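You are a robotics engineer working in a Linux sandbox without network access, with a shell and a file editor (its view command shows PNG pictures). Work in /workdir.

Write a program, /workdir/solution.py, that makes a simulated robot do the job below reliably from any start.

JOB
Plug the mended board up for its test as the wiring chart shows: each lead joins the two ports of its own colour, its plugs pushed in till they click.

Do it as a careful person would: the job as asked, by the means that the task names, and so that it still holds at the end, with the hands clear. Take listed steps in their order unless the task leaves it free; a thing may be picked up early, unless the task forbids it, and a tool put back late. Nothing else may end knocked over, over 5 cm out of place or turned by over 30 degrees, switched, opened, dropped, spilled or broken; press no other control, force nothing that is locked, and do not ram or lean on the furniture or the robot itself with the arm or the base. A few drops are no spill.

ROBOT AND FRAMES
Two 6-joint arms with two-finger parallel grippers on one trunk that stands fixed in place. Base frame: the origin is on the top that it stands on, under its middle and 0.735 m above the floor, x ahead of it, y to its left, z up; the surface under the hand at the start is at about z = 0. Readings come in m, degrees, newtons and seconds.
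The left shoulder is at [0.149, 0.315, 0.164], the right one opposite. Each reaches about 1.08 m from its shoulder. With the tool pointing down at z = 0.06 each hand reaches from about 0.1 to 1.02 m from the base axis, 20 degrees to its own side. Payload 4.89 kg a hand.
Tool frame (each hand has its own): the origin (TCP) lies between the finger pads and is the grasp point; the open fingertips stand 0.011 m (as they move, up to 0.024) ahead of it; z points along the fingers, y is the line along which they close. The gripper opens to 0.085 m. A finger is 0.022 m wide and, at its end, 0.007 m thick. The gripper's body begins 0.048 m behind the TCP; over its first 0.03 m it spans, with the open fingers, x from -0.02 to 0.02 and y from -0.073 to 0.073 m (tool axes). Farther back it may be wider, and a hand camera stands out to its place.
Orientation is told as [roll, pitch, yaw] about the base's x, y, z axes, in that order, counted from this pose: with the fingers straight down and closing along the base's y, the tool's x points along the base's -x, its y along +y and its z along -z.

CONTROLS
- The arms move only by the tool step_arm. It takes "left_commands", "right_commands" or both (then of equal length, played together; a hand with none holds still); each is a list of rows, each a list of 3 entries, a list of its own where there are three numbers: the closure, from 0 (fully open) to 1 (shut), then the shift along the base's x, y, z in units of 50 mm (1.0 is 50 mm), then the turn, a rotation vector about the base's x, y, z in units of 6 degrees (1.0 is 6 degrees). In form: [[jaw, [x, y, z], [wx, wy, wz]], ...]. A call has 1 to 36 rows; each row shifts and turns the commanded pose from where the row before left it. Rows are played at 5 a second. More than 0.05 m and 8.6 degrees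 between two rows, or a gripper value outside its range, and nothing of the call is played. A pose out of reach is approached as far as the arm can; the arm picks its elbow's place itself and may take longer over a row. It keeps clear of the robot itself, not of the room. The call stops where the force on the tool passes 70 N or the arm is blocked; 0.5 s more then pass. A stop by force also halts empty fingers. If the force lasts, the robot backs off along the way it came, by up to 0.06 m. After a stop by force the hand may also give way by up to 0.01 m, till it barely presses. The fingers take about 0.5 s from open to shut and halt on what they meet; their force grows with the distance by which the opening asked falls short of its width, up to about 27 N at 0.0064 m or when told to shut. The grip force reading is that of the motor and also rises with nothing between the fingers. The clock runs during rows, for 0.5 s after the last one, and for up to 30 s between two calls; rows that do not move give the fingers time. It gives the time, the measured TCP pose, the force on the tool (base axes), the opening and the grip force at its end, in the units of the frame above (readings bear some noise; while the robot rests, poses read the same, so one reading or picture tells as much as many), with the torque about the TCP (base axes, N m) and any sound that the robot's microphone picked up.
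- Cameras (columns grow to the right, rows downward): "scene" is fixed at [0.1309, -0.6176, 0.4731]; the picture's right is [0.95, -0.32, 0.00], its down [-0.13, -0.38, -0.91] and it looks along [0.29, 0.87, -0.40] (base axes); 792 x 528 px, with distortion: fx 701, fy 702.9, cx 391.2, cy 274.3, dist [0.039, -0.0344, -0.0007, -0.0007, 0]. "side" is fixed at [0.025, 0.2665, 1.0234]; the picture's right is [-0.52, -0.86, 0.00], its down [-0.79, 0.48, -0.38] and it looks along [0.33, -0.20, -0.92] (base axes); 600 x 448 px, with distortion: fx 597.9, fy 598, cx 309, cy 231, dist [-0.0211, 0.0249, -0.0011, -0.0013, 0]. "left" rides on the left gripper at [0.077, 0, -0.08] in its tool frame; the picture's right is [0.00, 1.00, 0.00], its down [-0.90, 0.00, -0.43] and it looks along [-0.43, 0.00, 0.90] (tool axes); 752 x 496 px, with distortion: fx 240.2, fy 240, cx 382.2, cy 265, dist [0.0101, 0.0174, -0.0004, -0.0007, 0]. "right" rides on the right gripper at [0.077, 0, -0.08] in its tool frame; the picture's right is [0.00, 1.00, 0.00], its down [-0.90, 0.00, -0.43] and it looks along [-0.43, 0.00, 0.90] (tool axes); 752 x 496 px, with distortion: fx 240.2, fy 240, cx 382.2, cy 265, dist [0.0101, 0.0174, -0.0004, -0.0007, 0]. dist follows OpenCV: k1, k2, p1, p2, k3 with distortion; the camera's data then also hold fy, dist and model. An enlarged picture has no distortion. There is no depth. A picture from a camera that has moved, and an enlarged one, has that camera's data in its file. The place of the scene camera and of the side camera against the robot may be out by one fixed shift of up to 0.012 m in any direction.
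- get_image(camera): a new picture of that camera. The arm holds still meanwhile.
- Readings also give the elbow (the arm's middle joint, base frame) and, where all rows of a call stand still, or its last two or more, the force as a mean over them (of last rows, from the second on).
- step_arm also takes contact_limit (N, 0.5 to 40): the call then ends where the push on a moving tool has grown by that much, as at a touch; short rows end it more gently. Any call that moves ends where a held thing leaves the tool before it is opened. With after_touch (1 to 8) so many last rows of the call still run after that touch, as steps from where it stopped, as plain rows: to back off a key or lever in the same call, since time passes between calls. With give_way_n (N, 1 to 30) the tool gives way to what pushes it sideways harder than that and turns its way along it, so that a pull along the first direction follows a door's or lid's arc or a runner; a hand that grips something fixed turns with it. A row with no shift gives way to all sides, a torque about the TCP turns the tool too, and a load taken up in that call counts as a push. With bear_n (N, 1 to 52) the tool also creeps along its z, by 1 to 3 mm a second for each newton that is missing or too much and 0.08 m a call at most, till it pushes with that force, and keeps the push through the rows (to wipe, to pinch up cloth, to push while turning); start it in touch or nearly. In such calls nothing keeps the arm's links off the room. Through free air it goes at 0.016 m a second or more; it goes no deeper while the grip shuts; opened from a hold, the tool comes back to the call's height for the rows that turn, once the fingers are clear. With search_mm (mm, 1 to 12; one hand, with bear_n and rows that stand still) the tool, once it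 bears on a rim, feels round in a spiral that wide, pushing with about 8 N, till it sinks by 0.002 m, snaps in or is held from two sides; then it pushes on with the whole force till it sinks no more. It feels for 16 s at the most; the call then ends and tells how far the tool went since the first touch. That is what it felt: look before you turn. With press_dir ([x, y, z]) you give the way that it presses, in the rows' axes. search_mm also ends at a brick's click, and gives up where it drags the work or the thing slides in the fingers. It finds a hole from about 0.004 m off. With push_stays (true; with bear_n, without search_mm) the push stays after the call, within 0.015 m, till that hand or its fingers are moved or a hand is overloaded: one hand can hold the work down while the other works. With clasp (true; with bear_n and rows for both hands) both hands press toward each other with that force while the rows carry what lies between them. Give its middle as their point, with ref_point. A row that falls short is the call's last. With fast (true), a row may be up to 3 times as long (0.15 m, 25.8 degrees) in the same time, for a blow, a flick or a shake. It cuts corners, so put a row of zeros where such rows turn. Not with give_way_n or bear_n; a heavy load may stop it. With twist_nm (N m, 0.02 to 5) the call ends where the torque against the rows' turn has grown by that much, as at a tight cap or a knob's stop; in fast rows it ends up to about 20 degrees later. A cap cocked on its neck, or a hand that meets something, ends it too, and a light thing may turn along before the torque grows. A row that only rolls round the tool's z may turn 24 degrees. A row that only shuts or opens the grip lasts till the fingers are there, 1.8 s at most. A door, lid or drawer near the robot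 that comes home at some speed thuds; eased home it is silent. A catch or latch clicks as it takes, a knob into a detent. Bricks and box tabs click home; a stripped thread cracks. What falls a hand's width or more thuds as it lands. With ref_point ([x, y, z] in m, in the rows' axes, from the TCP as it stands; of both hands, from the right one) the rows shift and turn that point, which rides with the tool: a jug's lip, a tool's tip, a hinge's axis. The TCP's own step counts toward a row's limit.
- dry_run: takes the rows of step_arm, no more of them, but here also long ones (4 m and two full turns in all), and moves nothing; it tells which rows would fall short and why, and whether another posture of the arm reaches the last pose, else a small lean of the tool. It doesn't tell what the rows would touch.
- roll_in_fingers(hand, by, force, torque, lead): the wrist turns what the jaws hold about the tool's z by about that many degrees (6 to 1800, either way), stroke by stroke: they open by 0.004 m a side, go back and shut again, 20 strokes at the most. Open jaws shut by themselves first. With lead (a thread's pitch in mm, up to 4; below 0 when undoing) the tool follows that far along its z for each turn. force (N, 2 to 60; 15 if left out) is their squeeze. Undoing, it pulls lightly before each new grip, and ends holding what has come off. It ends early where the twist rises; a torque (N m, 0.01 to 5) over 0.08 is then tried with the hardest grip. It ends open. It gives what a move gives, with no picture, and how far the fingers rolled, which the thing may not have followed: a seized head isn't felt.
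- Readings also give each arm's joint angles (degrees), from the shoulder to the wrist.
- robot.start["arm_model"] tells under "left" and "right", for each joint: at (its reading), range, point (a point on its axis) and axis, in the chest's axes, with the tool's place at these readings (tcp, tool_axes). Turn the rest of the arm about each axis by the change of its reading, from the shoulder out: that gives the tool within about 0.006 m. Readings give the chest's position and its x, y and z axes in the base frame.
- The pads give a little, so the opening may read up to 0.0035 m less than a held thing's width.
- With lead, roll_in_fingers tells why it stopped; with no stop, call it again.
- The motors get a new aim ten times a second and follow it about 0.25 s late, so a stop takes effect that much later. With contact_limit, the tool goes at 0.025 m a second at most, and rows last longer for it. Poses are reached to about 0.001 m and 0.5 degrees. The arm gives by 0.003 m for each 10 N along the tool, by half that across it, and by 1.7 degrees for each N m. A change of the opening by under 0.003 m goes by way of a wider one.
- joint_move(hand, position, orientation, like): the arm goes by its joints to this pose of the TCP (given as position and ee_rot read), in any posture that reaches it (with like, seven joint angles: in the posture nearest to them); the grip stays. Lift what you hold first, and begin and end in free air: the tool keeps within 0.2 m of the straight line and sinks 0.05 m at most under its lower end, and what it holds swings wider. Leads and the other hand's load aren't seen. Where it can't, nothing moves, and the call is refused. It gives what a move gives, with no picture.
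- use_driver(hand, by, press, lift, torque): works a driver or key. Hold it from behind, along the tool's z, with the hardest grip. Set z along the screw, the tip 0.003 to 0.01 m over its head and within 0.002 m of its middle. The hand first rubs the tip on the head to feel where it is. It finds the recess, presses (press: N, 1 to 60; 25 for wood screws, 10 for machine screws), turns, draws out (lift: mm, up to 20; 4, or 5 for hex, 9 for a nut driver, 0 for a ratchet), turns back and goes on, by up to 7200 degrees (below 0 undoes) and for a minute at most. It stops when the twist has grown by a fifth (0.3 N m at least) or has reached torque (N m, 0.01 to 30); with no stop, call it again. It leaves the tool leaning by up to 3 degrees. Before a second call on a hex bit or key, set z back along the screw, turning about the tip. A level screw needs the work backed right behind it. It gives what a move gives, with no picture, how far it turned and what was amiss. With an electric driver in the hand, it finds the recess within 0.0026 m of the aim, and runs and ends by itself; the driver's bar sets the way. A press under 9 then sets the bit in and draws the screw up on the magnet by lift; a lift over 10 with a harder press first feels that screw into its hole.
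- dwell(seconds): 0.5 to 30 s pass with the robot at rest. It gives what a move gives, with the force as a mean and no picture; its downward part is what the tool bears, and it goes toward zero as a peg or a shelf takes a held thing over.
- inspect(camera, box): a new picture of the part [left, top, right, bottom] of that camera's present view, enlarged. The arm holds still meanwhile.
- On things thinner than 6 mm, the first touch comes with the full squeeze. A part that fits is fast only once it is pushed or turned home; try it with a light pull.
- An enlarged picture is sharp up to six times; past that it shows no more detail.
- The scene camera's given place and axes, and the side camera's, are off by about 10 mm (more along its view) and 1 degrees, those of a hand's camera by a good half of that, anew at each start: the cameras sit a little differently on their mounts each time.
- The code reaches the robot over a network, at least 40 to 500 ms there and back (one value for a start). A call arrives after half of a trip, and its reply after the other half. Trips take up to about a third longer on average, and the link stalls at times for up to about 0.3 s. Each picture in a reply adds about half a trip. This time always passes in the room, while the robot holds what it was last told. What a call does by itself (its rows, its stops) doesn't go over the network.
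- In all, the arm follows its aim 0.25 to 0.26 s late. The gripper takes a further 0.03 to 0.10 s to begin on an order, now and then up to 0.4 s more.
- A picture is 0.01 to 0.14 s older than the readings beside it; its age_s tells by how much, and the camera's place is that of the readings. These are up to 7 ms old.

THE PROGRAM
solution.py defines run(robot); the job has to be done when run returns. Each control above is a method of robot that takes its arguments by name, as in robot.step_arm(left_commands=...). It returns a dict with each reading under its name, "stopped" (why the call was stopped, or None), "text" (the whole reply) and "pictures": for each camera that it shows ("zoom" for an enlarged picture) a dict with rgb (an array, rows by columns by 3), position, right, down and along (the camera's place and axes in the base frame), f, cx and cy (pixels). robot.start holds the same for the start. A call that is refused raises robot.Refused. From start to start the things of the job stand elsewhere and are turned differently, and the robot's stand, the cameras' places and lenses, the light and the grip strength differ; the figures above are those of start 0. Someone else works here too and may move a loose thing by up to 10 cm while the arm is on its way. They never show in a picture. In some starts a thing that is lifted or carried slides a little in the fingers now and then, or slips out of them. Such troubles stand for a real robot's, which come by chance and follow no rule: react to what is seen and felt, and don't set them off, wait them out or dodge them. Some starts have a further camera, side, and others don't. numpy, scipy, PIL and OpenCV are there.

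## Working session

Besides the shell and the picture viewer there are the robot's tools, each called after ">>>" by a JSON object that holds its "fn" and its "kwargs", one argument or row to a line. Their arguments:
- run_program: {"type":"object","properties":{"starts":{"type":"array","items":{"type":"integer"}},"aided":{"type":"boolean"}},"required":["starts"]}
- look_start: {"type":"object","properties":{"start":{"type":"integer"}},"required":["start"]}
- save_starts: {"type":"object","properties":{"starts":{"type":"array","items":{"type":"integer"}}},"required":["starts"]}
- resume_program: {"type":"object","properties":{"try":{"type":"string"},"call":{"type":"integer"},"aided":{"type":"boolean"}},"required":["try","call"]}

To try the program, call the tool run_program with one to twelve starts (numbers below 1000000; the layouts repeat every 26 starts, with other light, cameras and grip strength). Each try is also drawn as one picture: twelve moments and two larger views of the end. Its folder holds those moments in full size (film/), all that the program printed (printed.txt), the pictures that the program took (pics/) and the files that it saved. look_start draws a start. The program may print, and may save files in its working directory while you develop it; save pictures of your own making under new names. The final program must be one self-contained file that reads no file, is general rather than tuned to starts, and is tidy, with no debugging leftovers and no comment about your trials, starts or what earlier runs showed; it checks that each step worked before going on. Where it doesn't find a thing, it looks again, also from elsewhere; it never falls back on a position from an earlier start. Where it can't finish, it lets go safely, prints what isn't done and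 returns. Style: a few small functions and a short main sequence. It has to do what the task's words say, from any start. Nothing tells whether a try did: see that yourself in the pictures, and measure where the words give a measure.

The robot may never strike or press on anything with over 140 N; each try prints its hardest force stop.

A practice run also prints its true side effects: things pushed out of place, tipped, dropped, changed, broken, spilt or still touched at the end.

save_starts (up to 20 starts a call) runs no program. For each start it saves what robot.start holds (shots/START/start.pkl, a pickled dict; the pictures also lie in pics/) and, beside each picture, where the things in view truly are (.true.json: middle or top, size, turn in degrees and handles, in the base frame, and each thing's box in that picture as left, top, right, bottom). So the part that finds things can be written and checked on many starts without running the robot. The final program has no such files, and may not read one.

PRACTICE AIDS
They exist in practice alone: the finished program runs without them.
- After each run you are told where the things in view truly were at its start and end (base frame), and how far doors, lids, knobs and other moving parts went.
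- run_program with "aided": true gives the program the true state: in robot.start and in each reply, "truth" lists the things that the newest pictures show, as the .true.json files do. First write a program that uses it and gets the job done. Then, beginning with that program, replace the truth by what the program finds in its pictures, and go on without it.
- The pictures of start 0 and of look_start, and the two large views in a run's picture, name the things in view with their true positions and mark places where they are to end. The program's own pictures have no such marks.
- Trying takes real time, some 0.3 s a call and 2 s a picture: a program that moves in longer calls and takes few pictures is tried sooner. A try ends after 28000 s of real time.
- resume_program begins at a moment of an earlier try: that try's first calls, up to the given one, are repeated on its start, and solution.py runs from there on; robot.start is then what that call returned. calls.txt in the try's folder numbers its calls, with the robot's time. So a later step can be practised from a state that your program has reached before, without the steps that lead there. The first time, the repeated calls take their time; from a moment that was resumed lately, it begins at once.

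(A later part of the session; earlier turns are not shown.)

View /workdir/dev/m1.png

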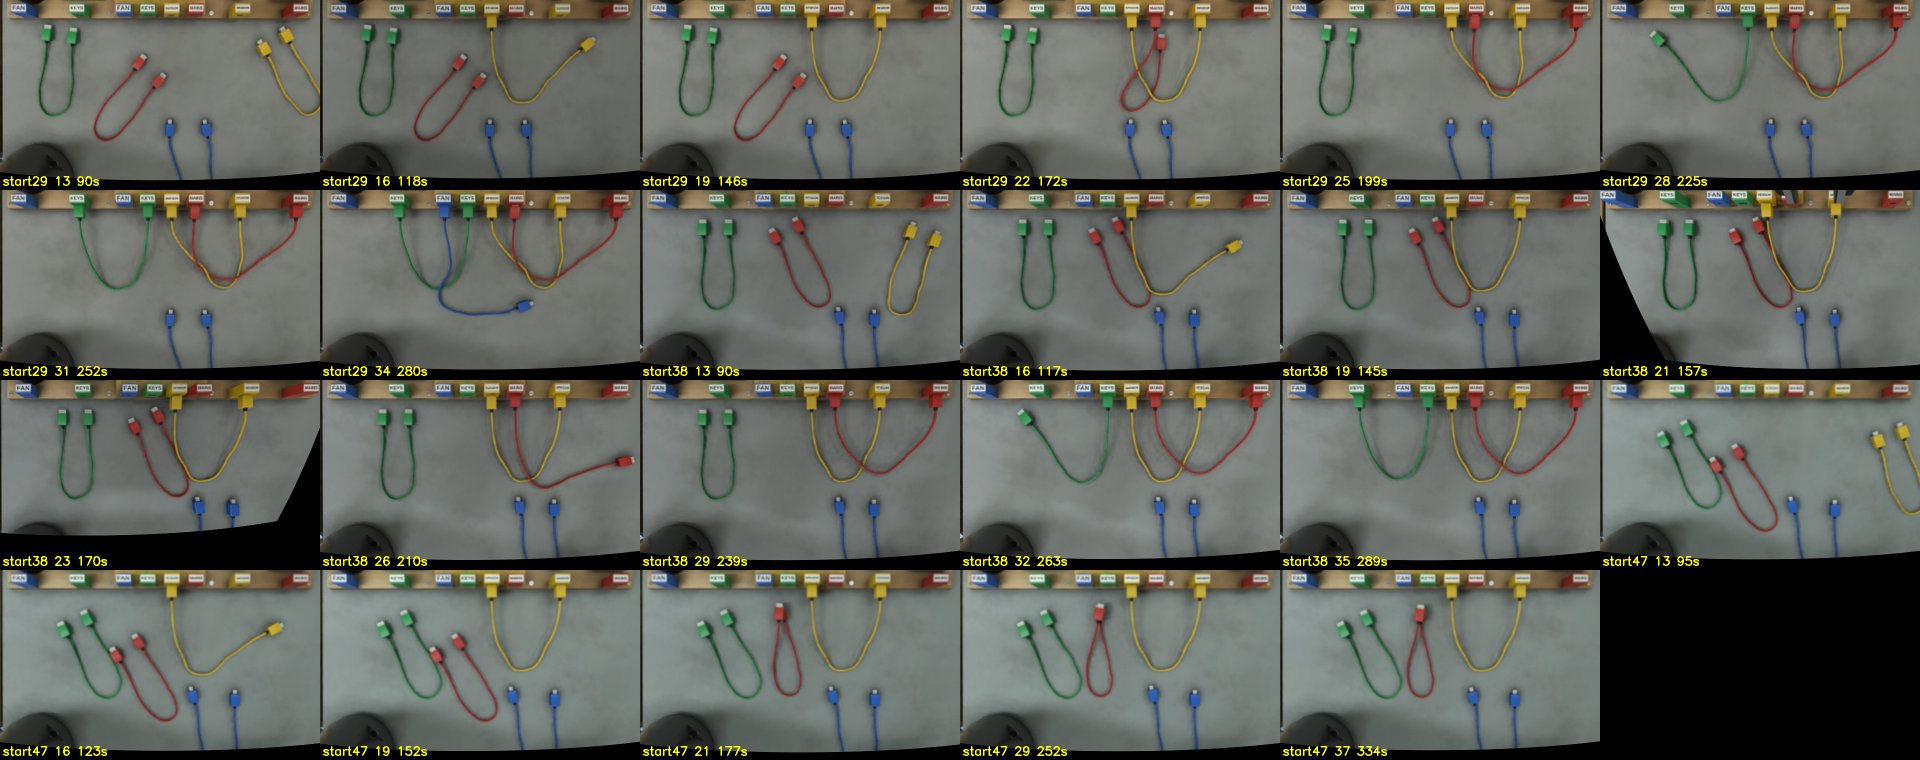

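```bash
cd /workdir && cat dev/p/a_vision.py
```

```text
"""Plugs four coloured leads into the test board, each between the two ports of its own colour.

The left arm does the work. Its camera first finds the ports and, from several sides, its own place on the hand.
Loose plugs are moved out of the way before a lead is laid over their place. Lengths are in m, angles in degrees.
"""
from collections import Counter, defaultdict, namedtuple
from itertools import combinations, permutations, product

import cv2
import numpy as np
from scipy.ndimage import gaussian_filter1d, map_coordinates, maximum_filter
from scipy.optimize import least_squares
from scipy.spatial.transform import Rotation

MM = 0.001
X, Y, Z = np.eye(3)
COLOURS = {"yellow": (49, 10, 0.56), "red": (1, 16, 0.38), "green": (136, 28, 0.27), "blue": (218, 22, 0.33)}

LABEL_Z, LABEL_BACK, LABEL_HALF = 0.044, 0.0100, (0.0061, 0.0130)
SLOT_Z = 0.0325
PLUG_Z, PLUG_NOSE = 0.006, 0.011
LOOP_DEPTH, SLACK_REACH = 0.175, 0.25
TIP_WIDTH = {"yellow": 9.2, "red": 11.6, "green": 14.0, "blue": 7.0}
USUAL_HOLD = np.array([0.005, 0, -0.020])
FULL_OPENING, FINGER_HALF, FINGER_LENGTH = 0.085, 0.011, 0.0242
BASE_ROOM, TRUNK_ROOM, CARRY_Z = 0.275, 0.14, 0.076
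NARROW_RELEASE, WIDE_RELEASE = 0.027, 0.046
MOST_TURNS = 14
PARK = np.array([0.35, -0.4, 0.36])

OVERVIEWS = [(0.36, 0.2, 0.25), (0.33, 0.15, 0.33), (0.40, 0.28, 0.30), (0.36, 0.2, 0.25)]
BOARD_VIEWS = [(0, 45, 0, 0), (0, 0, -22, 0), (-0.03, -45, 0, 0), (-0.05, 0, 0, 25), (0, 0, 20, 0), (0.05, 0, 0, -25),
               (0.15, 0, 0, 0), (-0.15, 0, 0, 0)]
LOOKOUTS = [(0.04, 0, 0.27), (0.07, -0.12, 0.22), (0.02, 0.12, 0.22), (0.12, -0.03, 0.25)]

Plug = namedtuple("Plug", "colour middle yaw score")
Grip = namedtuple("Grip", "along side height opening")
Hold = namedtuple("Hold", "offset lean roll")
Table = namedtuple("Table", "plugs corner maps")
Effort = namedtuple("Effort", "turns misses")

PLUG_GRIPS = [Grip(*grip) for grip in product((-5, -3, -10), (0, -3, 3), (0, 4), (34, 27))]
CABLE_GRIPS = [Grip(*grip) for grip in product((-32, -42), range(-8, 9), [0], (20, 14))]
ALONG_COST, OPENING_COST = {-5: 0, -3: 6, -10: 12, -32: 50, -42: 60}, {34: 0, 27: 7, 20: 0, 14: 10}
CABLE_WIDTHS, FLAT_WIDTHS = (0.0012, 0.0075), (0.0165, 0.0191)
ROLL_BY_WIDTHS = {FLAT_WIDTHS: 0, (0.0105, 0.0165): 70, (0.0191, 0.022): 40}
ROLLED_HEIGHT = 0.05


def turn(yaw=0.0, pitch=0.0, roll=0.0):
    return Rotation.from_euler("xyz", [roll, pitch, yaw], degrees=True)


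def grid(*ranges):
    return np.stack(np.meshgrid(*ranges, indexing="ij"), -1).reshape(-1, len(ranges)).astype(float)


def apart(a, b):
    """Horizontal distance between points."""
    return np.linalg.norm(np.asarray(a)[..., :2] - np.asarray(b)[..., :2], axis=-1)


# ---------------------------------------------------------------- pictures

class View:
    """A picture of the hand camera. `mount` is the camera's shift and turn against its nominal place."""

    def __init__(self, picture, mount):
        self.picture, self.rgb = picture, picture["rgb"].astype(np.float32)
        self.set_mount(mount)

    def set_mount(self, mount):
        p = self.picture
        axes = Rotation.from_matrix(np.array([p["right"], p["down"], p["along"]]).T)
        self.origin = p["position"] + axes.apply(mount[:3])
        self.axes = (axes * Rotation.from_rotvec(mount[3:])).as_matrix()
        return self

    def project(self, points):
        p = self.picture
        local = (np.asarray(points) - self.origin) @ self.axes
        x, y = np.moveaxis(local[..., :2] / np.maximum(local[..., 2:], MM), -1, 0)
        k1, k2, p1, p2, k3 = p.get("dist", np.zeros(5))
        r = np.minimum(x * x + y * y, 6.0)
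        gain = 1 + r * (k1 + r * (k2 + r * k3))
        x, y = x * gain + 2 * p1 * x * y + p2 * (r + 2 * x * x), y * gain + 2 * p2 * x * y + p1 * (r + 2 * y * y)
        return np.stack([p["cx"] + p["f"] * x, p["cy"] + p.get("fy", p["f"]) * y], -1)

    def sample(self, image, points):
        return sample(image, self.project(points)[..., ::-1])

    def from_above(self, corner, size, z):
        """The level plane at height z as a picture of one pixel a millimetre; rows run along x, columns along y."""
        points = grid(corner[0] + np.arange(size[0]) * MM, corner[1] + np.arange(size[1]) * MM, [z])
        pixels = self.project(points).reshape(*size, 2).astype(np.float32)
        return cv2.remap(self.rgb, pixels, None, cv2.INTER_LINEAR)


def sample(image, places):
    return map_coordinates(image, np.moveaxis(places, -1, 0), order=1)


def colour_mask(rgb, colour):
    middle, spread, least = COLOURS[colour]
    hue, saturation, value = cv2.split(cv2.cvtColor(rgb, cv2.COLOR_RGB2HSV))
    return ((abs((hue - middle + 180) % 360 - 180) < spread) & (saturation > least) & (value > 25)).astype(np.float32)


def box_mean(image, rows, columns):
    """Mean of the image over a range of row and column offsets from each pixel."""
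    n = max(map(abs, rows + columns))
    kernel = np.zeros((2 * n + 1, 2 * n + 1), np.float32)
    kernel[n + rows[0]:n + rows[1] + 1, n + columns[0]:n + columns[1] + 1] = 1
    return cv2.filter2D(image, -1, kernel / kernel.sum())


def steepest_rise(view, image, points, way, reach):
    """How far along `way` from the points the image rises most steeply, and its rise there per 0.1 mm."""
    shifts = np.arange(-reach, reach + 1e-9, 0.1 * MM)
    rise = gaussian_filter1d(view.sample(image, points + shifts[:, None, None] * way).mean(1), 3, order=1, mode="nearest")
    return shifts[rise.argmax()], rise.max()


# ---------------------------------------------------------------- finding the ports

def find_labels(view, corner=(0.2, -0.45), size=(480, 1250)):
    """White port labels as (colour, middle), the clearest first."""
    top = view.from_above(corner, size, LABEL_Z)
    white = top.min(2) / max(np.percentile(view.rgb.min(2), 60), 1)
    label = box_mean(white, (-6, 6), (-13, 13))
    around = [box_mean(white, *box) for box in
              (((-6, 6), (15, 18)), ((-6, 6), (-18, -15)), ((-11, -8), (-13, 13)), ((8, 10), (-13, 13)))]
    contrast = (label - np.mean(around, 0)) * (label > 1.1 * np.max(around, 0)) * (np.min(around, 0) > 0.01)
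    peaks = np.argwhere((contrast == maximum_filter(contrast, 21)) & (contrast > 0.3))
    front = box_mean(top, (-12, -8), (-11, 11))
    masks = {colour: colour_mask(front, colour) for colour in COLOURS}
    return [(colour, np.r_[corner + at * MM, LABEL_Z]) for at in sorted(peaks, key=lambda at: -contrast[tuple(at)])
            for colour in COLOURS if masks[colour][tuple(at)]]


def find_label_row(view):
    """The labels of all ports, two of each colour in one row, from right to left; None if they aren't all seen."""
    labels = find_labels(view)
    for (_, a), (_, b) in combinations(labels, 2):
        row = [(colour, p) for colour, p in labels if abs(np.cross(b - a, p - a)[2]) < 4 * MM * apart(a, b)]
        row = [label for colour in COLOURS for label in [label for label in row if label[0] == colour][:2]]
        if len(row) == 2 * len(COLOURS):
            return sorted(row, key=lambda label: label[1][1])
    return None


def label_middle(view, guess):
    """The exact middle of a label from its four edges, or None where it isn't seen well."""
    white, middle = view.rgb.min(2), guess.copy()
    for axis, other, half, length in ((X, Y, *LABEL_HALF), (Y, X, *LABEL_HALF[::-1])):
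        line = middle + np.linspace(-0.8, 0.8, 21)[:, None] * length * other
        (near, rise), (far, fall) = (steepest_rise(view, white, line - half * way, way, 2 * MM) for way in (axis, -axis))
        if min(rise, fall) < 1 or abs(near + far) > 1.5 * MM:
            return None
        middle += (near - far) / 2 * axis
    return middle


def fit_mount(sightings, mount, labels):
    """Camera mount and label places that best explain the sightings (view, label index, pixel), and the misses."""
    def unpack(q):
        return q[:6], np.c_[q[6:].reshape(-1, 2), labels[:, 2]]

    def misses(q):
        new_mount, places = unpack(q)
        for view in {view for view, _, _ in sightings}:
            view.set_mount(new_mount)
        return np.r_[np.ravel([view.project(places[i]) - pixel for view, i, pixel in sightings]),
                     10 * (places - labels).ravel()]

    fit = least_squares(misses, np.r_[mount, labels[:, :2].ravel()], loss="soft_l1", f_scale=0.3, x_scale=MM)
    return *unpack(fit.x), abs(misses(fit.x)[:2 * len(sightings)])


def calibrate(views, row):
    """Camera mount and label places from views of the board; None if the views don't agree."""
    colours, labels = [colour for colour, _ in row], np.array([place for _, place in row])
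    corner, size = labels.min(0)[:2] - 0.06, (np.ptp(labels, axis=0)[:2] / MM + 120).astype(int)
    sightings = [(view, i, view.project(seen)) for view in views for colour, seen in find_labels(view, corner, size)
                 for i, place in enumerate(labels)
                 if colour == colours[i] and apart(seen, place) < 0.03 and apart(seen, view.origin) < view.origin[2]]
    if len(sightings) < 16:
        return None
    mount, _, _ = fit_mount(sightings, np.zeros(6), labels)
    row = find_label_row(views[0].set_mount(mount))
    if row is None:
        return None
    labels = np.array([place for _, place in row])
    for _ in range(2):
        sightings = [(view, i, view.project(seen)) for view in views for i, place in enumerate(labels)
                     if (seen := label_middle(view.set_mount(mount), place)) is not None]
        if len(sightings) < 20:
            return None
        mount, labels, misses = fit_mount(sightings, mount, labels)
    return (mount, labels) if np.median(misses) < 0.4 else None


# ---------------------------------------------------------------- finding the plugs

# A plug's plan in mm, along it (toward the tip) and across it, from its middle.
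PLUG_INSIDE = grid(np.linspace(-11, 9.5, 6), np.linspace(-7.5, 7.5, 4))
PLUG_OUTSIDE = np.r_[grid(np.linspace(-10.5, 9, 6), [-11, 11]), grid([-14.5, 13], np.linspace(-7, 7, 4))]
PLUG_TIP, PLUG_BOOT = grid([13.5, 15, 16.5], [-2, 0, 2]), grid([-17.5, -16.5, -15.5], [-1, 0, 1])
PLUG_CABLE = grid([-26, -24, -22], [-1, 0, 1])


def laid_out(points, poses):
    """Points of a plug's plan for each of the poses (row, column, yaw)."""
    turned = np.exp(1j * np.radians(poses[:, 2:])) * (points[:, 0] + 1j * points[:, 1])
    return poses[:, None, :2] + np.stack([turned.real, turned.imag], -1)


def find_plugs(view, colours, corner, size, z=PLUG_Z):
    """Plugs lying at height z: a coloured body with a bright tip before it and a dark boot behind it."""
    top, found = view.from_above(corner, size, z), []
    light = top.min(2) / max(np.median(top.min(2)[top.min(2) > 0]) if top.any() else 1, 1)
    for colour in colours:
        mask = colour_mask(top, colour)
        mask *= 1 - cv2.dilate(cv2.erode(mask, np.ones((38, 38))), np.ones((70, 70)))
        soft = cv2.GaussianBlur(mask, None, 1.5)

        def score(poses):
            inside, outside, cable, tip, boot = (sample(image, laid_out(points, poses)).mean(1) for image, points in (
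                (soft, PLUG_INSIDE), (soft, PLUG_OUTSIDE), (soft, PLUG_CABLE), (light, PLUG_TIP), (light, PLUG_BOOT)))
            return inside - 0.6 * outside + 0.15 * cable + 0.4 * np.clip(tip - boot, -1, 1)

        cores = 2 * np.argwhere(box_mean(mask, (-5, 5), (-5, 5))[::2, ::2] > 0.6)
        poses = np.array([[*core, yaw] for core in cores for yaw in range(-180, 180, 12)], float).reshape(-1, 3)
        scores = score(poses)
        while len(poses) and scores.max() > 0.7:
            best = poses[scores.argmax()]
            for scale in (1, 0.5, 0.25):
                near = best + scale * grid(range(-2, 3), range(-2, 3), range(-8, 9, 2))
                best = near[score(near).argmax()]
            found.append(Plug(colour, np.r_[corner + best[:2] * MM, z], (best[2] + 180) % 360 - 180, score(best[None])[0]))
            scores[apart(poses, best) < 16] = 0
    return sorted(found, key=lambda plug: -plug.score)


def held_pose(view, colour, position, rotation):
    """Middle (tool axes, from the TCP) and nose-down pitch of the held plug, and how many of its edges bear that out."""
    tint, light = (cv2.GaussianBlur(image / max(np.percentile(image[100:400, 270:480], 97), 20), None, 2)
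                   for image in (colour_mask(view.rgb, colour) * np.ptp(view.rgb, axis=2), view.rgb.min(2)))
    edges = [(tint, (-19.1, 0, 2), -X), (tint, (-12.5, 0, 2.9), Z), (tint, (10.5, 0, 5.8), -X), (light, (19.3, 0, 1.9), -X)]
    for side in (-1, 1):
        edges += [(tint, (-12.3, 6 * side, -5.7), Z), (tint, (9, 8.95 * side, 4.5), -side * Y),
                  (light, (17.5, TIP_WIDTH[colour] / 2 * side, 2), -side * Y)]

    def placed(poses, point):
        """A point of the plug (mm) in the base frame, for poses (x, y, z in mm, pitch) against the tool."""
        pitch = Rotation.from_rotvec(poses[..., 3:] * Y, degrees=True)
        return position + rotation.apply(poses[..., :3] + pitch.apply(point)) * MM

    sight = rotation.inv().apply(position - view.origin) + USUAL_HOLD
    sight /= np.linalg.norm(sight)
    poses = np.r_[USUAL_HOLD / MM, 0] + grid(np.arange(-13, 13, 0.7), range(-12, 13, 4), range(-45, 46, 3)) @ [
        [*np.cross(sight, Y), 0], [sight[0], 0, sight[2], 0], [0, 0, 0, 1]]
    match = sum(side * np.minimum(view.sample(image, placed(poses, point + side * 1.2 * inward)), 0.6)
                for image, point, inward in edges for side in (1, -1))
    pose = poses[match.argmax()]
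    for reach in (2.0 * MM, 1.2 * MM):
        seen = []
        for image, point, inward in edges:
            at, way = placed(pose, point), rotation.apply(inward)
            shift, rise = steepest_rise(view, image, at[None], way, reach)
            if rise > 0.01:
                seen.append((point, 0 if inward[1] else 1, view.project(at + shift * way)))
        fit = least_squares(lambda q: [(view.project(placed(q, point)) - pixel)[axis] for point, axis, pixel in seen]
                            + list((q - np.r_[USUAL_HOLD / MM, 0]) * [0.2, 0.2, 0.2, 0.05]), pose, loss="soft_l1")
        pose = fit.x
    return pose[:3] * MM, pose[3], np.sum(abs(fit.fun[:len(seen)]) < 3)
```

```bash
cd /workdir && cat dev/p/b_work.py; cat dev/p/z_hook.py; cat dev/mk.sh
```

```text
def plug_stands_out(view, port):
    """How far the rear of the plug in this port stands out from where it is when home; None if no plug is seen."""
    tint = colour_mask(view.rgb, port.colour) * np.ptp(view.rgb, axis=2)
    tint = cv2.GaussianBlur(tint / max(np.percentile(tint, 99), 20), None, 2)
    corners = port.seat + turn(port.yaw).apply(grid([-11.5], [-7, -6, 6, 7], [-5.8])) * MM
    shift, rise = steepest_rise(view, tint, corners - 3 * MM * port.inward, port.inward, 7 * MM)
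    body = view.sample(tint, port.seat + turn(port.yaw).apply(grid([-10, -7, -4], [-6, 0, 6], [6])) * MM)
    return None if np.median(body) < 0.3 else 3 * MM - shift if rise > 0.01 else 0.0


# ---------------------------------------------------------------- the arm

class Arm:
    """One arm. Its angles are the tool's yaw (not wrapped), pitch and roll; `aim` is the pose last commanded."""

    def __init__(self, robot, hand):
        self.robot, self.hand = robot, hand
        self.base = np.array(robot.start["arm_model"][hand]["point"][0])
        self.jaw, self.mount, self.wide, self.heard_pop = 0.0, np.zeros(6), None, False
        self.read(robot.start)

    def read(self, reply):
        self.text, self.width = reply["text"], reply[f"{self.hand}_gripper_width"]
        self.position = np.array(reply[f"{self.hand}_position"])
        self.angles = np.array(reply[f"{self.hand}_ee_rot"], float)[::-1]
        shoulder, *_, wrist = reply[f"{self.hand}_joint angles"]
        self.angles[0] += 360 * round((wrist - shoulder - self.angles[0]) / 360)
        self.aim = self.position, self.angles

    def play(self, rows, **options):
        reply = self.robot.step_arm(**{f"{self.hand}_commands": rows}, **options)
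        self.read(reply)
        self.heard_pop |= "pop" in self.text
        return not reply["stopped"] and "out of reach" not in self.text

    def off_base(self, points, least=BASE_ROOM):
        """The points, pushed outward where they are too near the arm's own base."""
        outward = (points - self.base) * (X + Y)
        return points + outward * np.maximum(least / apart(points, self.base) - 1, 0)[..., None]

    def rows_to(self, position, angles, step, spin=7):
        """Rows from the aim to a pose, on a straight line that bends round the arm's base."""
        def shifts(count):
            least = np.linspace(*np.minimum(apart([start, position], self.base), BASE_ROOM), count + 1)
            return np.diff(self.off_base(np.linspace(start, position, count + 1), least), axis=0)

        start, old = self.aim
        count = 1 + int(max(20 * np.linalg.norm(shifts(20), axis=1).max() / step, np.linalg.norm(angles - old) / spin))
        turns = Rotation.from_euler("xyz", np.linspace(old, angles, count + 1)[:, ::-1], degrees=True)
        spins = (turns[1:] * turns[:-1].inv()).as_rotvec(degrees=True)
        return [[self.jaw, list(shift / 0.05), list(spin / 6)] for shift, spin in zip(shifts(count), spins)]

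    def still(self, count):
        return [[self.jaw, [0, 0, 0], [0, 0, 0]]] * count

    def move(self, position, angles=None, step=0.035, rest=0, **options):
        """Moves the tool to a pose; tells whether it got there."""
        goal = np.array(position, float), np.array(self.aim[1] if angles is None else angles, float)
        rows = self.rows_to(*goal, step) + self.still(rest)
        arrived = all(self.play(rows[first:first + 36], **options) for first in range(0, len(rows), 36))
        if arrived and np.linalg.norm(self.position - goal[0]) < 8 * MM:
            self.aim = goal
        return self.aim is goal

    def lift(self, height):
        return self.move(self.aim[0] + max(height - self.aim[0][2], 0) * Z, step=0.02)

    def lower(self, position):
        """Goes slowly to a place, and eases off if it touches something on the way."""
        if not self.move(position, step=0.003, contact_limit=6):
            self.move(self.position + MM * Z)

    def open_to(self, width):
        self.jaw = 1 - width / FULL_OPENING
        return self.move(*self.aim, rest=2)

    def shut(self):
        """Shuts the fingers slowly, as they may wedge on a cable."""
        rows = [[1 - width / FULL_OPENING, [0, 0, 0], [0, 0, 0]] for width in np.arange(self.width, 0, -0.0035)[1:7]]
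        self.jaw = 1
        self.play(rows + self.still(1))

    def reaches(self, position, angles):
        rows = self.rows_to(position, angles, 0.1, 20)
        return "every row is in reach" in self.robot.dry_run(**{f"{self.hand}_commands": rows})["text"]

    def holds(self, least=1.2 * MM, most=FULL_OPENING):
        return self.jaw == 1 and "left the tool" not in self.text and least < self.width < most

    def look(self):
        view = View(self.robot.get_image(camera=self.hand)["pictures"][self.hand], self.mount)
        self.wide = view, self.position, turn(*self.angles)
        return view

    def look_at(self, point, zoom):
        """An enlarged picture round a point; the last wide picture tells where in the view that lies."""
        view, position, rotation = self.wide
        pixel = view.project(position + (rotation * turn(*self.angles).inv()).apply(point - self.position))
        size = np.array(view.rgb.shape[1::-1])
        half = size / zoom / 2
        middle = np.clip(pixel, half, size - half)
        box = np.r_[middle - half, middle + half].round().astype(int).tolist()
        return View(self.robot.inspect(camera=self.hand, box=box)["pictures"]["zoom"], self.mount)


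# ---------------------------------------------------------------- the board and the table before it

class Port:
    """`seat` is where the middle of a plug is when it is home."""

    def __init__(self, colour, label, yaw):
        self.colour, self.yaw, self.inward, self.plugged = colour, yaw, turn(yaw).apply(X), False
        self.seat = np.r_[label[:2], SLOT_Z] - (LABEL_BACK + PLUG_NOSE) * self.inward


class Board:
    """The row of ports, the inner ones first. A place is its depth before the ports and its side from their middle."""

    def __init__(self, colours, labels):
        along = labels[-1] - labels[0]
        self.yaw = np.degrees(np.arctan2(-along[0], along[1]))
        self.origin = labels.mean(0) * (X + Y) - turn(self.yaw).apply(LABEL_BACK * X)
        self.ports = sorted((Port(colour, label, self.yaw) for colour, label in zip(colours, labels)),
                            key=lambda port: apart(port.seat, self.origin))

    def point(self, depth, side, z):
        return self.origin + turn(self.yaw).apply([-depth, side, z])

    def place(self, points):
        return (turn(-self.yaw).apply(points - self.origin)[..., :2] * [-1, 1]).T

    def free_ports(self, colour):
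        return [port for port in self.ports if port.colour == colour and not port.plugged]

    def before(self, ports, points, reach, margin):
        """Whether the points lie in the strip of the table before these ports."""
        (depth, side), sides = self.place(points), [self.place(port.seat)[1] for port in ports]
        return (depth < reach + margin) & (min(sides) - margin < side) & (side < max(sides) + margin)

    def under_lead(self, colour, points, margin):
        return self.before([port for port in self.ports if port.colour == colour], points, LOOP_DEPTH, margin)


def find_board(arm):
    """Finds the ports, and from views of them on all sides the camera's true mount; None if that fails."""
    for overview in OVERVIEWS:
        arm.move(overview, (0, 0, 0), rest=2)
        views = [arm.look()]
        row = find_label_row(views[0])
        if row is None:
            continue
        middle = np.mean([place for _, place in row], 0) - LABEL_BACK * X
        for side, *angles in BOARD_VIEWS:
            arm.move(middle + side * Y + turn(*angles).apply([0.005, 0, 0.11]), angles, rest=2)
            views.append(arm.look())
        if found := calibrate(views, row):
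            arm.mount, labels = found
            return Board([colour for colour, _ in row], labels)
    return None


def survey(arm, board, first):
    """The loose plugs and a map of each colour on the table. Looks from further places while a plug is missing."""
    corner = np.array([0.0, board.origin[1] - 0.45])
    size, seen, maps = (int(board.origin[0] / MM), 900), [], None
    for lookout in np.roll(LOOKOUTS, -first, axis=0):
        arm.move(arm.off_base(board.point(*lookout)), (0, 10, 0), rest=2)
        view, plugs = arm.look(), []
        maps = maps or colour_maps(view, corner, (size[0] - 10, size[1]))
        seen += find_plugs(view, [colour for colour in COLOURS if board.free_ports(colour)], corner, (size[0] + 20, size[1]))
        for plug in sorted(seen, key=lambda plug: -plug.score):
            same = [other for other in plugs if other.colour == plug.colour]
            if (board.place(plug.middle)[0] > 0.011 and len(same) < len(board.free_ports(plug.colour))
                    and all(apart(plug.middle, other.middle) > 0.016 for other in same)):
                plugs.append(plug)
        if sum(plug.score > 0.9 for plug in plugs) == sum(not port.plugged for port in board.ports):
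            break
    return Table(plugs, corner, maps)


def colour_maps(view, corner, size):
    top = view.from_above(corner, size, 4 * MM)
    return {colour: colour_mask(top, colour) for colour in COLOURS}


# ---------------------------------------------------------------- what to do next

def earlier(colour):
    return list(COLOURS)[:list(COLOURS).index(colour)]


def partners(table, plug):
    return [other for other in table.plugs if other.colour == plug.colour and other is not plug]


def tangled(table, plug):
    """Whether the plug's lead crosses another lead or itself."""
    own = [plug] + partners(table, plug)
    _, parts = cv2.connectedComponents(cv2.dilate(np.max(list(table.maps.values()), 0).astype(np.uint8), np.ones((4, 4))))
    numbers = map_coordinates(parts, np.array([(end.middle[:2] - table.corner) / MM for end in own]).T, order=0)
    leads = {colour: (np.isin(parts, numbers[numbers > 0]) * mask).astype(np.uint8) for colour, mask in table.maps.items()}

    def reaches_into(a, b):
        outline = cv2.fillConvexPoly(0 * a, cv2.convexHull(cv2.findNonZero(b)), 1) if b.any() else b
        return (a * cv2.erode(outline, np.ones((11, 11)))).sum() > 30

    tails = [end.middle - np.linspace(0, 0.09, 19)[:, None] * turn(end.yaw).apply(X) for end in own]
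    return (any(reaches_into(leads[a], leads[b]) for a, b in permutations(COLOURS, 2) if plug.colour in (a, b))
            or any(apart(tails[0][:, None], tail).min() < 0.008 for tail in tails[1:]))


def best_spot(arm, board, table, colour, cost):
    """The place for a plug that is in easy reach, out of the other leads' way, and the best by `cost`."""
    spots = np.array([board.point(*place, PLUG_Z) for place in grid(np.arange(4, 28) / 100, np.arange(-30, 31) / 100)])
    others = cv2.GaussianBlur(np.max([table.maps[other] for other in COLOURS if other != colour], 0), None, 16)
    bad = [apart(spots, arm.base) < BASE_ROOM + 0.015, apart(spots, np.zeros(2)) < TRUNK_ROOM]
    bad += [apart(spots, plug.middle) < 0.05 for plug in table.plugs if plug.colour != colour]
    bad += [board.under_lead(other, spots, 0.04) for other in COLOURS
            if other in earlier(colour) or other != colour and len(board.free_ports(other)) < 2]
    for port in board.ports:
        if port.colour == colour:
            bad += [apart(spots, port.seat) > SLACK_REACH] * 3 if port.plugged else [board.before([port], spots, 0.07, 0.05)]
    return spots[np.argmin(np.sum(bad, 0) + cost(spots, lambda at: sample(others, (at[:, :2] - table.corner) / MM)))]


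def parking_spot(arm, board, table, plug, least_depth):
    """A place near by with room behind it for the lead, on the plug's own side of its partner, which may follow half way."""
    def cost(spots, crowding):
        total = apart(spots, plug.middle) + sum(crowding(spots - back * X) for back in (0, 0.05, 0.1))
        total += sum(crowding((spots + plug.middle) / 2 - back * X) for back in (0, 0.08)) / 2
        total += 9 * (board.place(spots)[0] < least_depth)
        for partner in partners(table, plug):
            gap = np.sign(plug.middle - partner.middle)[1] * ((spots + plug.middle) / 2 - partner.middle)[:, 1]
            total += (gap < 0.02) + np.maximum(0.07 - gap, 0) + 2 * (apart(spots, partner.middle) < 0.05)
        return total

    return best_spot(arm, board, table, plug.colour, cost)


def landing_spot(arm, board, table, colour, goal):
    """A place for the free plug of a hoisted lead, with a clear strip from there to the held plug's goal."""
    def cost(spots, crowding):
        return (4 * np.maximum(abs(apart(spots, goal) - 0.23) - 0.02, 0) + 2 * np.maximum((spots - goal)[:, 0], 0)
                - 0.3 * abs(spots - goal)[:, 1] + 2 * crowding(spots)
                + sum(crowding(spots + share * (goal - spots)) for share in (0.15, 0.3, 0.5, 0.7)))

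    return best_spot(arm, board, table, colour, cost)


def next_step(arm, board, table, effort):
    """The plug to take next with its port, or with None if it is only to be moved aside; None if nothing can be done."""
    def urgency(plug):
        return len(effort.misses[plug.colour]) // 4, len(board.free_ports(plug.colour)), len(earlier(plug.colour))

    def movable(plug):
        return effort.turns[plug.colour] < MOST_TURNS / 2 and len(effort.misses[plug.colour]) < 4

    todo = [plug for plug in table.plugs if effort.turns[plug.colour] < MOST_TURNS]
    if not todo:
        return None
    ports = board.free_ports(min(todo, key=urgency).colour)
    plug, port = min((plug for plug in todo if plug.colour == ports[0].colour),
                     key=lambda plug: apart(plug.middle, ports[0].seat)), ports[0]
    in_way = [other for other in todo if len(ports) == 2 and movable(other) and any(
        board.free_ports(colour) and board.under_lead(colour, other.middle, 0.018) for colour in earlier(other.colour))]
    awkward = [other for other in partners(table, plug) if movable(other) and not tangled(table, plug)
               and (board.before([port], other.middle, 0.07, 0.035) or apart(other.middle, arm.base) < BASE_ROOM)]
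    if in_way or awkward:
        plug, port = max(in_way or awkward, key=lambda plug: (len(earlier(plug.colour)), board.place(plug.middle)[0])), None
    own = [plug] + partners(table, plug)
    return own[len(effort.misses[plug.colour]) // 2 % len(own)], port


# ---------------------------------------------------------------- handling a plug

def choose_grip(view, board, plug, misses):
    """The grip, on the plug or else on its cable, whose fingers come down clearest, and unlike those that missed."""
    def places(points):
        return laid_out(points, np.array([[70, 70, plug.yaw]]))[0]

    corner = plug.middle[:2] - 0.07
    maps = colour_maps(view, corner, (140, 140))
    body = places(np.array([[-15, -11.5], [-15, 11.5], [13, 11.5], [13, -11.5]]))[:, ::-1].round().astype(np.int32)
    things = cv2.fillConvexPoly(np.max(list(maps.values()), 0), body, 0)
    thick = cv2.dilate(cv2.erode(things, np.ones((9, 9))), np.ones((15, 15)))

    def cost(grip):
        plan = grid(range(-12, 13), np.arange(-grip.opening / 2 - 14, grip.opening / 2 + 15))
        plan = plan[abs(plan[:, 1]) > 5.5]
        high, low, pads = (places(points + grip[:2]) for points in (
            plan, plan[abs(plan[:, 1]) < grip.opening / 2 + 8], grid(range(-4, 5, 2), [-1, 0, 1])))
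        on_board = board.place(np.c_[corner + high * MM, np.zeros(len(high))])[0] < MM
        return (ALONG_COST[grip.along] + abs(grip.side) + OPENING_COST[grip.opening] + 8 * grip.height
                + 300 * (1 - sample(maps[plug.colour], pads).mean()) + sample(things, low).sum() * (0.25 if grip.height else 1)
                + 2 * sample(thick, low).sum() + 0.1 * sample(thick, high).sum() + 5 * on_board.sum()
                + 30 * sum((grip.along == other.along) + (grip == other) for other in misses if other))

    return min(PLUG_GRIPS + CABLE_GRIPS, key=cost)


def choose_pose(arm, plug, grip):
    """The tool's pose for a grip: upright if the arm reaches that, else leaning, the long way round or a little askew."""
    for skew, spin, lean in product((0, 25, -25), (0, -np.copysign(360, plug.yaw)), (0, 25, -25)):
        angles = np.array([plug.yaw + spin + skew, lean, 0])
        pads = plug.middle + turn(plug.yaw).apply([grip.along, grip.side, grip.height - 4.7]) * MM
        edge = np.sign(lean) * FINGER_HALF * X
        position = pads + turn(angles[0]).apply(edge / 2) + turn(*angles).apply(FINGER_LENGTH * Z - edge)
        if abs(angles[0]) < 250 and arm.reaches(position, angles) and arm.reaches(position + 0.05 * Z, angles):
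            return position, angles
    return None


def grasp(arm, plug, grip):
    """Comes down round a plug or its cable and shuts the fingers; gives the hold, or None with the hand empty and clear."""
    pose = choose_pose(arm, plug, grip)
    if pose is None:
        return None
    position, angles = pose
    arm.jaw = 1 - grip.opening * MM / FULL_OPENING
    if arm.move(position + 0.04 * Z, angles):
        arm.lower(position)
    if np.linalg.norm(arm.position - position) < 0.008:
        arm.shut()
        offset = np.maximum(turn(*arm.angles).inv().apply(plug.middle - arm.position) * (X + Z), [-1, 0, -FINGER_LENGTH])
        for widths, roll in [(CABLE_WIDTHS, 0)] if grip in CABLE_GRIPS else ROLL_BY_WIDTHS.items():
            if arm.holds(*widths):
                return Hold(offset, angles[1], roll)
    return let_go(arm, grip.opening * MM)


def let_go(arm, opening):
    arm.open_to(opening)
    arm.move(arm.aim[0] + turn(0, 0, arm.aim[1][2]).apply(0.05 * Z), step=0.02)
    if abs(arm.aim[1][2]) > 10:
        arm.move(arm.aim[0] + 0.06 * Z, (0, 0, 0))


def take(arm, board, plug, misses):
    """Looks at a loose plug from near by and picks it up; gives the hold, or None with the hand empty."""
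    arm.move(arm.off_base(plug.middle + [0.06, 0, 0.104]), (0, 0, 0), rest=2)
    view = arm.look_at(plug.middle, 2.4)
    seen = [other for other in find_plugs(view, [plug.colour], plug.middle[:2] - 0.06, (120, 120))
            if apart(other.middle, plug.middle) < 0.015]
    misses.append(seen and choose_grip(view, board, seen[0], misses))
    hold = seen and grasp(arm, seen[0], misses[-1])
    if hold and not (arm.lift(CARRY_Z) and arm.holds()):
        return let_go(arm, WIDE_RELEASE)
    return hold


def carry(arm, hold, middle, yaw, roll=0, **options):
    """Brings the held plug, level, to a place; tells whether it got there and is still held."""
    angles = np.clip(yaw, -100, 100), hold.lean, roll
    position = middle - turn(*angles).apply(hold.offset)
    return arm.holds() and arm.move(position, angles, 0.02, **options) and arm.holds()


def hoist(arm, hold, landing, goal):
    """Lifts the whole lead clear of all others and trails it down again, its free plug first, at `landing`."""
    way = (goal - landing) * (X + Y)
    yaw = np.degrees(np.arctan2(way[1], way[0]))
    arm.move(arm.off_base(arm.aim[0] * (X + Y) - turn(arm.aim[1][0]).apply(0.03 * X)) + 0.39 * Z, step=0.02)
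    return all(carry(arm, hold, arm.off_base(landing + share * way) + height * Z, yaw, rest=rest)
               for share, height, rest in ((0.15, 0.36, 6), (0.2, 0.29, 0), (0.75, 0.19, 0), (1, 0.05, 0)))


def lay_down(arm, hold, spot, yaw=0):
    """Lays the held plug down at the spot, or as near to it as the hand gets."""
    arm.lift(CARRY_Z)
    carry(arm, hold._replace(lean=np.clip(hold.lean, -15, 30)), spot + 0.04 * Z, yaw)
    if arm.holds():
        arm.lower(arm.aim[0] * (X + Y) + (PLUG_Z + MM - turn(*arm.angles).apply(hold.offset)[2]) * Z)
    let_go(arm, WIDE_RELEASE)


def lay_flat(arm, hold, spot, way):
    """Rolls a plug that was on its edge or narrow side over, the given way if the arm can, and slides it off the finger."""
    hold = hold._replace(lean=0)
    if carry(arm, hold, spot + 0.07 * Z, 0):
        for roll in (way * hold.roll, -way * hold.roll):
            middle = spot + ROLLED_HEIGHT * (hold.roll / 70) ** 2 * Z
            position = middle - turn(0, 0, roll).apply(hold.offset)
            if arm.reaches(position, (0, 0, roll)) and carry(arm, hold, spot + 0.07 * Z, 0, roll):
                arm.lower(position)
                return let_go(arm, NARROW_RELEASE)
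    lay_down(arm, hold, spot)


def fits_port(hold):
    """Whether a plug that is held so can be pushed home without the fingers meeting the port."""
    edge = turn(0, hold.lean).apply(np.array([[FINGER_HALF, 0, -FINGER_LENGTH], [FINGER_HALF, 0, -0.006]]) - hold.offset)
    return not hold.roll and -20 < hold.lean < 32 and -0.003 < edge[:, 0].max() < PLUG_NOSE - MM


def measure_hold(arm, colour):
    """The hold as the camera sees it, with the lean that leaves the plug a little nose-up; None if it isn't made out."""
    rotation = turn(*arm.angles)
    view = arm.look_at(arm.position + rotation.apply([0.004, 0, -0.018]), 4)
    offset, pitch, edges = held_pose(view, colour, arm.position, rotation)
    return Hold(offset, -pitch - 2, 0) if edges >= 6 and arm.holds(*FLAT_WIDTHS) else None


def plug_in(arm, hold, port):
    """Lines the held plug up with the port and feels it in till it clicks. Gives the hold if it didn't go in."""
    for _ in range(3):
        if not carry(arm, hold, port.seat - 0.02 * port.inward, port.yaw, rest=1):
            break
        measured = measure_hold(arm, port.colour)
        hold = measured or hold
        if not (measured and fits_port(hold) and carry(arm, hold, port.seat - 0.0115 * port.inward, port.yaw, rest=1)):
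            break
        arm.play(arm.still(3), bear_n=16, search_mm=5, press_dir=list(port.inward))
        short = (port.seat - arm.position - turn(*arm.angles).apply(hold.offset)) @ port.inward
        if "snap" in arm.text and short < 2.5 * MM:
            port.plugged = True
            return let_go(arm, NARROW_RELEASE)
    else:
        carry(arm, hold, port.seat - 0.02 * port.inward, port.yaw)
    return hold


# ---------------------------------------------------------------- the job

def deliver(arm, board, table, plug, hold, port, effort):
    """Puts the held plug into its port, or aside if it has none or doesn't go in."""
    port = port if fits_port(hold) else None
    spot = parking_spot(arm, board, table, plug, 0.1 if hold.roll else 0)
    goal = port.seat * (X + Y) - 0.04 * port.inward + PLUG_Z * Z if port else spot
    hoisted = len(board.free_ports(plug.colour)) == 2 and (
        len(effort.misses[plug.colour]) > 2 or not partners(table, plug) or tangled(table, plug))
    if hoisted:
        hoist(arm, hold, landing_spot(arm, board, table, plug.colour, goal), goal)
    if port and carry(arm, hold, goal + 0.05 * Z, port.yaw):
        hold = plug_in(arm, hold, port)
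    if hold and hold.roll:
        lay_flat(arm, hold, spot, (-1) ** (effort.turns[plug.colour] // 2))
    elif hold:
        lay_down(arm, hold, spot, arm.aim[1][0] if hoisted and not port else 0)


def check_ports(arm, board):
    """Looks at each port from above, notes whether it is plugged, and seats anew a plug that stands out."""
    arm.heard_pop = False
    for port in sorted(board.ports, key=lambda port: port.seat[1]):
        arm.move(port.seat + 0.04 * port.inward + 0.085 * Z, (port.yaw, 0, 0), rest=2)
        out = plug_stands_out(arm.look_at(port.seat, 4), port)
        port.plugged = out is not None and out < 2 * MM
        if out is not None and not port.plugged:
            hold = grasp(arm, Plug(port.colour, port.seat - out * port.inward, port.yaw, 1), Grip(-5, 0, 0, 27))
            if hold and (hold := plug_in(arm, hold, port)):
                lay_down(arm, hold, port.seat * (X + Y) - 0.07 * port.inward + PLUG_Z * Z)


def plug_up(arm, board, effort):
    """Plugs in one plug after another, moving aside those that lie in the way, till a plug is heard to come out."""
    while not arm.heard_pop and not all(port.plugged for port in board.ports):
        table = survey(arm, board, sum(map(len, effort.misses.values())))
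        step = next_step(arm, board, table, effort)
        if step is None:
            return
        plug, port = step
        effort.turns[plug.colour] += 1
        if hold := take(arm, board, plug, effort.misses[plug.colour]):
            deliver(arm, board, table, plug, hold, port, effort)
            effort.misses[plug.colour].clear()


def run(robot):
    arm, other = Arm(robot, "left"), Arm(robot, "right")
    other.lift(PARK[2])
    other.move(PARK)
    board, effort = find_board(arm), Effort(Counter(), defaultdict(list))
    if board is None:
        print("Not done: the ports weren't found, so no lead is plugged in.")
        return
    for _ in range(6):
        plug_up(arm, board, effort)
        check_ports(arm, board)
        if all(port.plugged for port in board.ports):
            break
    arm.move(board.point(*LOOKOUTS[0]), (0, 0, 0))
    undone = [colour for colour in COLOURS if board.free_ports(colour)]
    print(f"Not done: not plugged in at both ends: {', '.join(undone)}." if undone else "All four leads are plugged in.")


# ================= development hook (not part of the final program)
import pickle, time as _time, traceback
np.set_printoptions(suppress=True, linewidth=200, precision=4)
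RESUME = False
SHOTS, STATE = [], {"truth": None, "t": 0}
def log(*a): print(*a, file=open('log.txt', 'a'))
def _tp(colour=None):
    return [(t['name'][0], t['centre'], t['yaw'] + 90, t['tilt']) for t in STATE['truth'] or [] if t['name'].endswith(' plug') and (colour is None or t['name'].startswith(colour))]
def _near(colour, p):
    c = _tp(colour)
    return min(c, key=lambda t: np.linalg.norm(np.array(t[1]) - p)) if c else None
class _Robot:
    def __init__(s, r): s.r = r; s.start = r.start; s.Refused = r.Refused; s.n = 0
    def __getattr__(s, k):
        f = getattr(s.r, k)
        def g(**kw):
            o = f(**kw)
            if k in ('get_image', 'inspect'):
                STATE['truth'] = o.get('truth'); STATE['pic'] = list(o['pictures'].values())[0]
            if k == 'step_arm':
                h = 'left' if 'left_commands' in kw else 'right'; STATE['t'] = o['time_s']
                ex = [l[:110] for l in o['text'].split('\n') if not l.startswith(('left_', 'right_', 'chest', 'time_s', 'truth')) and 'joints allow' not in l]
                log('    mv', o['time_s'], h[0], len(kw[h + '_commands']), np.array(o[h + '_position']), o[h + '_ee_rot'][::-1], o[h + '_gripper_width'], o[h + '_contact_force'], *ex)
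            return o
        return g
def _wrap(name, show):
    f = globals()[name]
    def g(*a, **k):
        t = _time.process_time(); o = f(*a, **k); log(f"{name} t={STATE['t']}", show(o, *a), f"[{_time.process_time() - t:.1f}s]"); return o
    globals()[name] = g
def _shot(f):
    def g(arm, *a):
        v = f(arm, *a); import sys
        p = dict(v.picture); p['rgb'] = cv2.imencode('.png', p['rgb'])[1]
        p.update(tag=sys._getframe(1).f_code.co_name, truth=STATE['truth'], tcp=arm.position, rot=turn(*arm.angles).as_matrix(), width=arm.width, mount=arm.mount, t=STATE['t'], cam='left')
        SHOTS.append(p); log(f"  shot {len(SHOTS) - 1} {p['tag']}"); return v
    return g
Arm.look, Arm.look_at = _shot(Arm.look), _shot(Arm.look_at)
def _p(p): return f"{p.colour[0]}({p.middle[0]:.3f},{p.middle[1]:.3f},{p.yaw:.0f}|{p.score:.2f})"
def _board(o, *a):
    if o: STATE['board'] = o; return f"{o.origin} {o.yaw:.2f} mount {a[0].mount}"
_wrap('find_board', _board)
_wrap('survey', lambda o, *a: ' '.join(map(_p, o.plugs)))
_wrap('next_step', lambda o, *a: o and f"{_p(o[0])} -> {o[1] and o[1].seat}")
_wrap('choose_grip', lambda o, v, b, p, f: f"{_p(p)} {tuple(o)} true {_near(p.colour, p.middle)}")
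_wrap('choose_pose', lambda o, *a: o)
_wrap('take', lambda o, *a: o)
_wrap('parking_spot', lambda o, *a: o)
_wrap('hoist', lambda o, a, h, l, g: f'{o} {l} {g}')
_wrap('lay_flat', lambda o, a, h, s, w: f'{h.roll} {w}')
_wrap('held_pose', lambda o, v, c, p, r: f"{(o[0] * 1000).round(1)} {o[1]:.1f} n={o[2]} true {(t := _near(c, p)) and ((r.inv().apply(t[1] - p) * 1000).round(1), t[2:])}")
_wrap('plug_in', lambda o, a, h, p: f"{'OK' if p.plugged else 'FAILED'} {o}")
_wrap('plug_stands_out', lambda o, v, p: f"{p.colour} {o and round(o * 1000, 1)} seat {p.seat} true {_near(p.colour, p.seat)}")
if RESUME:
    _fb = find_board
    def find_board(arm):
        b = _fb(arm); check_ports(arm, b); return b
_run = run
def run(robot):
    try: _run(_Robot(robot))
    except Exception: log(traceback.format_exc()); print(traceback.format_exc()[-600:])
    b = STATE.get('board')
    pickle.dump(SHOTS, open('shots.pkl', 'wb'))
    if b: pickle.dump([(p.colour, p.seat, p.yaw) for p in b.ports], open('ports.pkl', 'wb'))
#!/bin/sh
cd /workdir
cat dev/p/a_vision.py dev/p/b_work.py > dev/prog.py
if [ "$1" = final ]; then cp dev/prog.py solution.py; else cat dev/prog.py dev/p/z_hook.py > solution.py; fi
python3 -c "import sys; sys.path.insert(0,'.'); import solution" && wc -l dev/prog.py
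```

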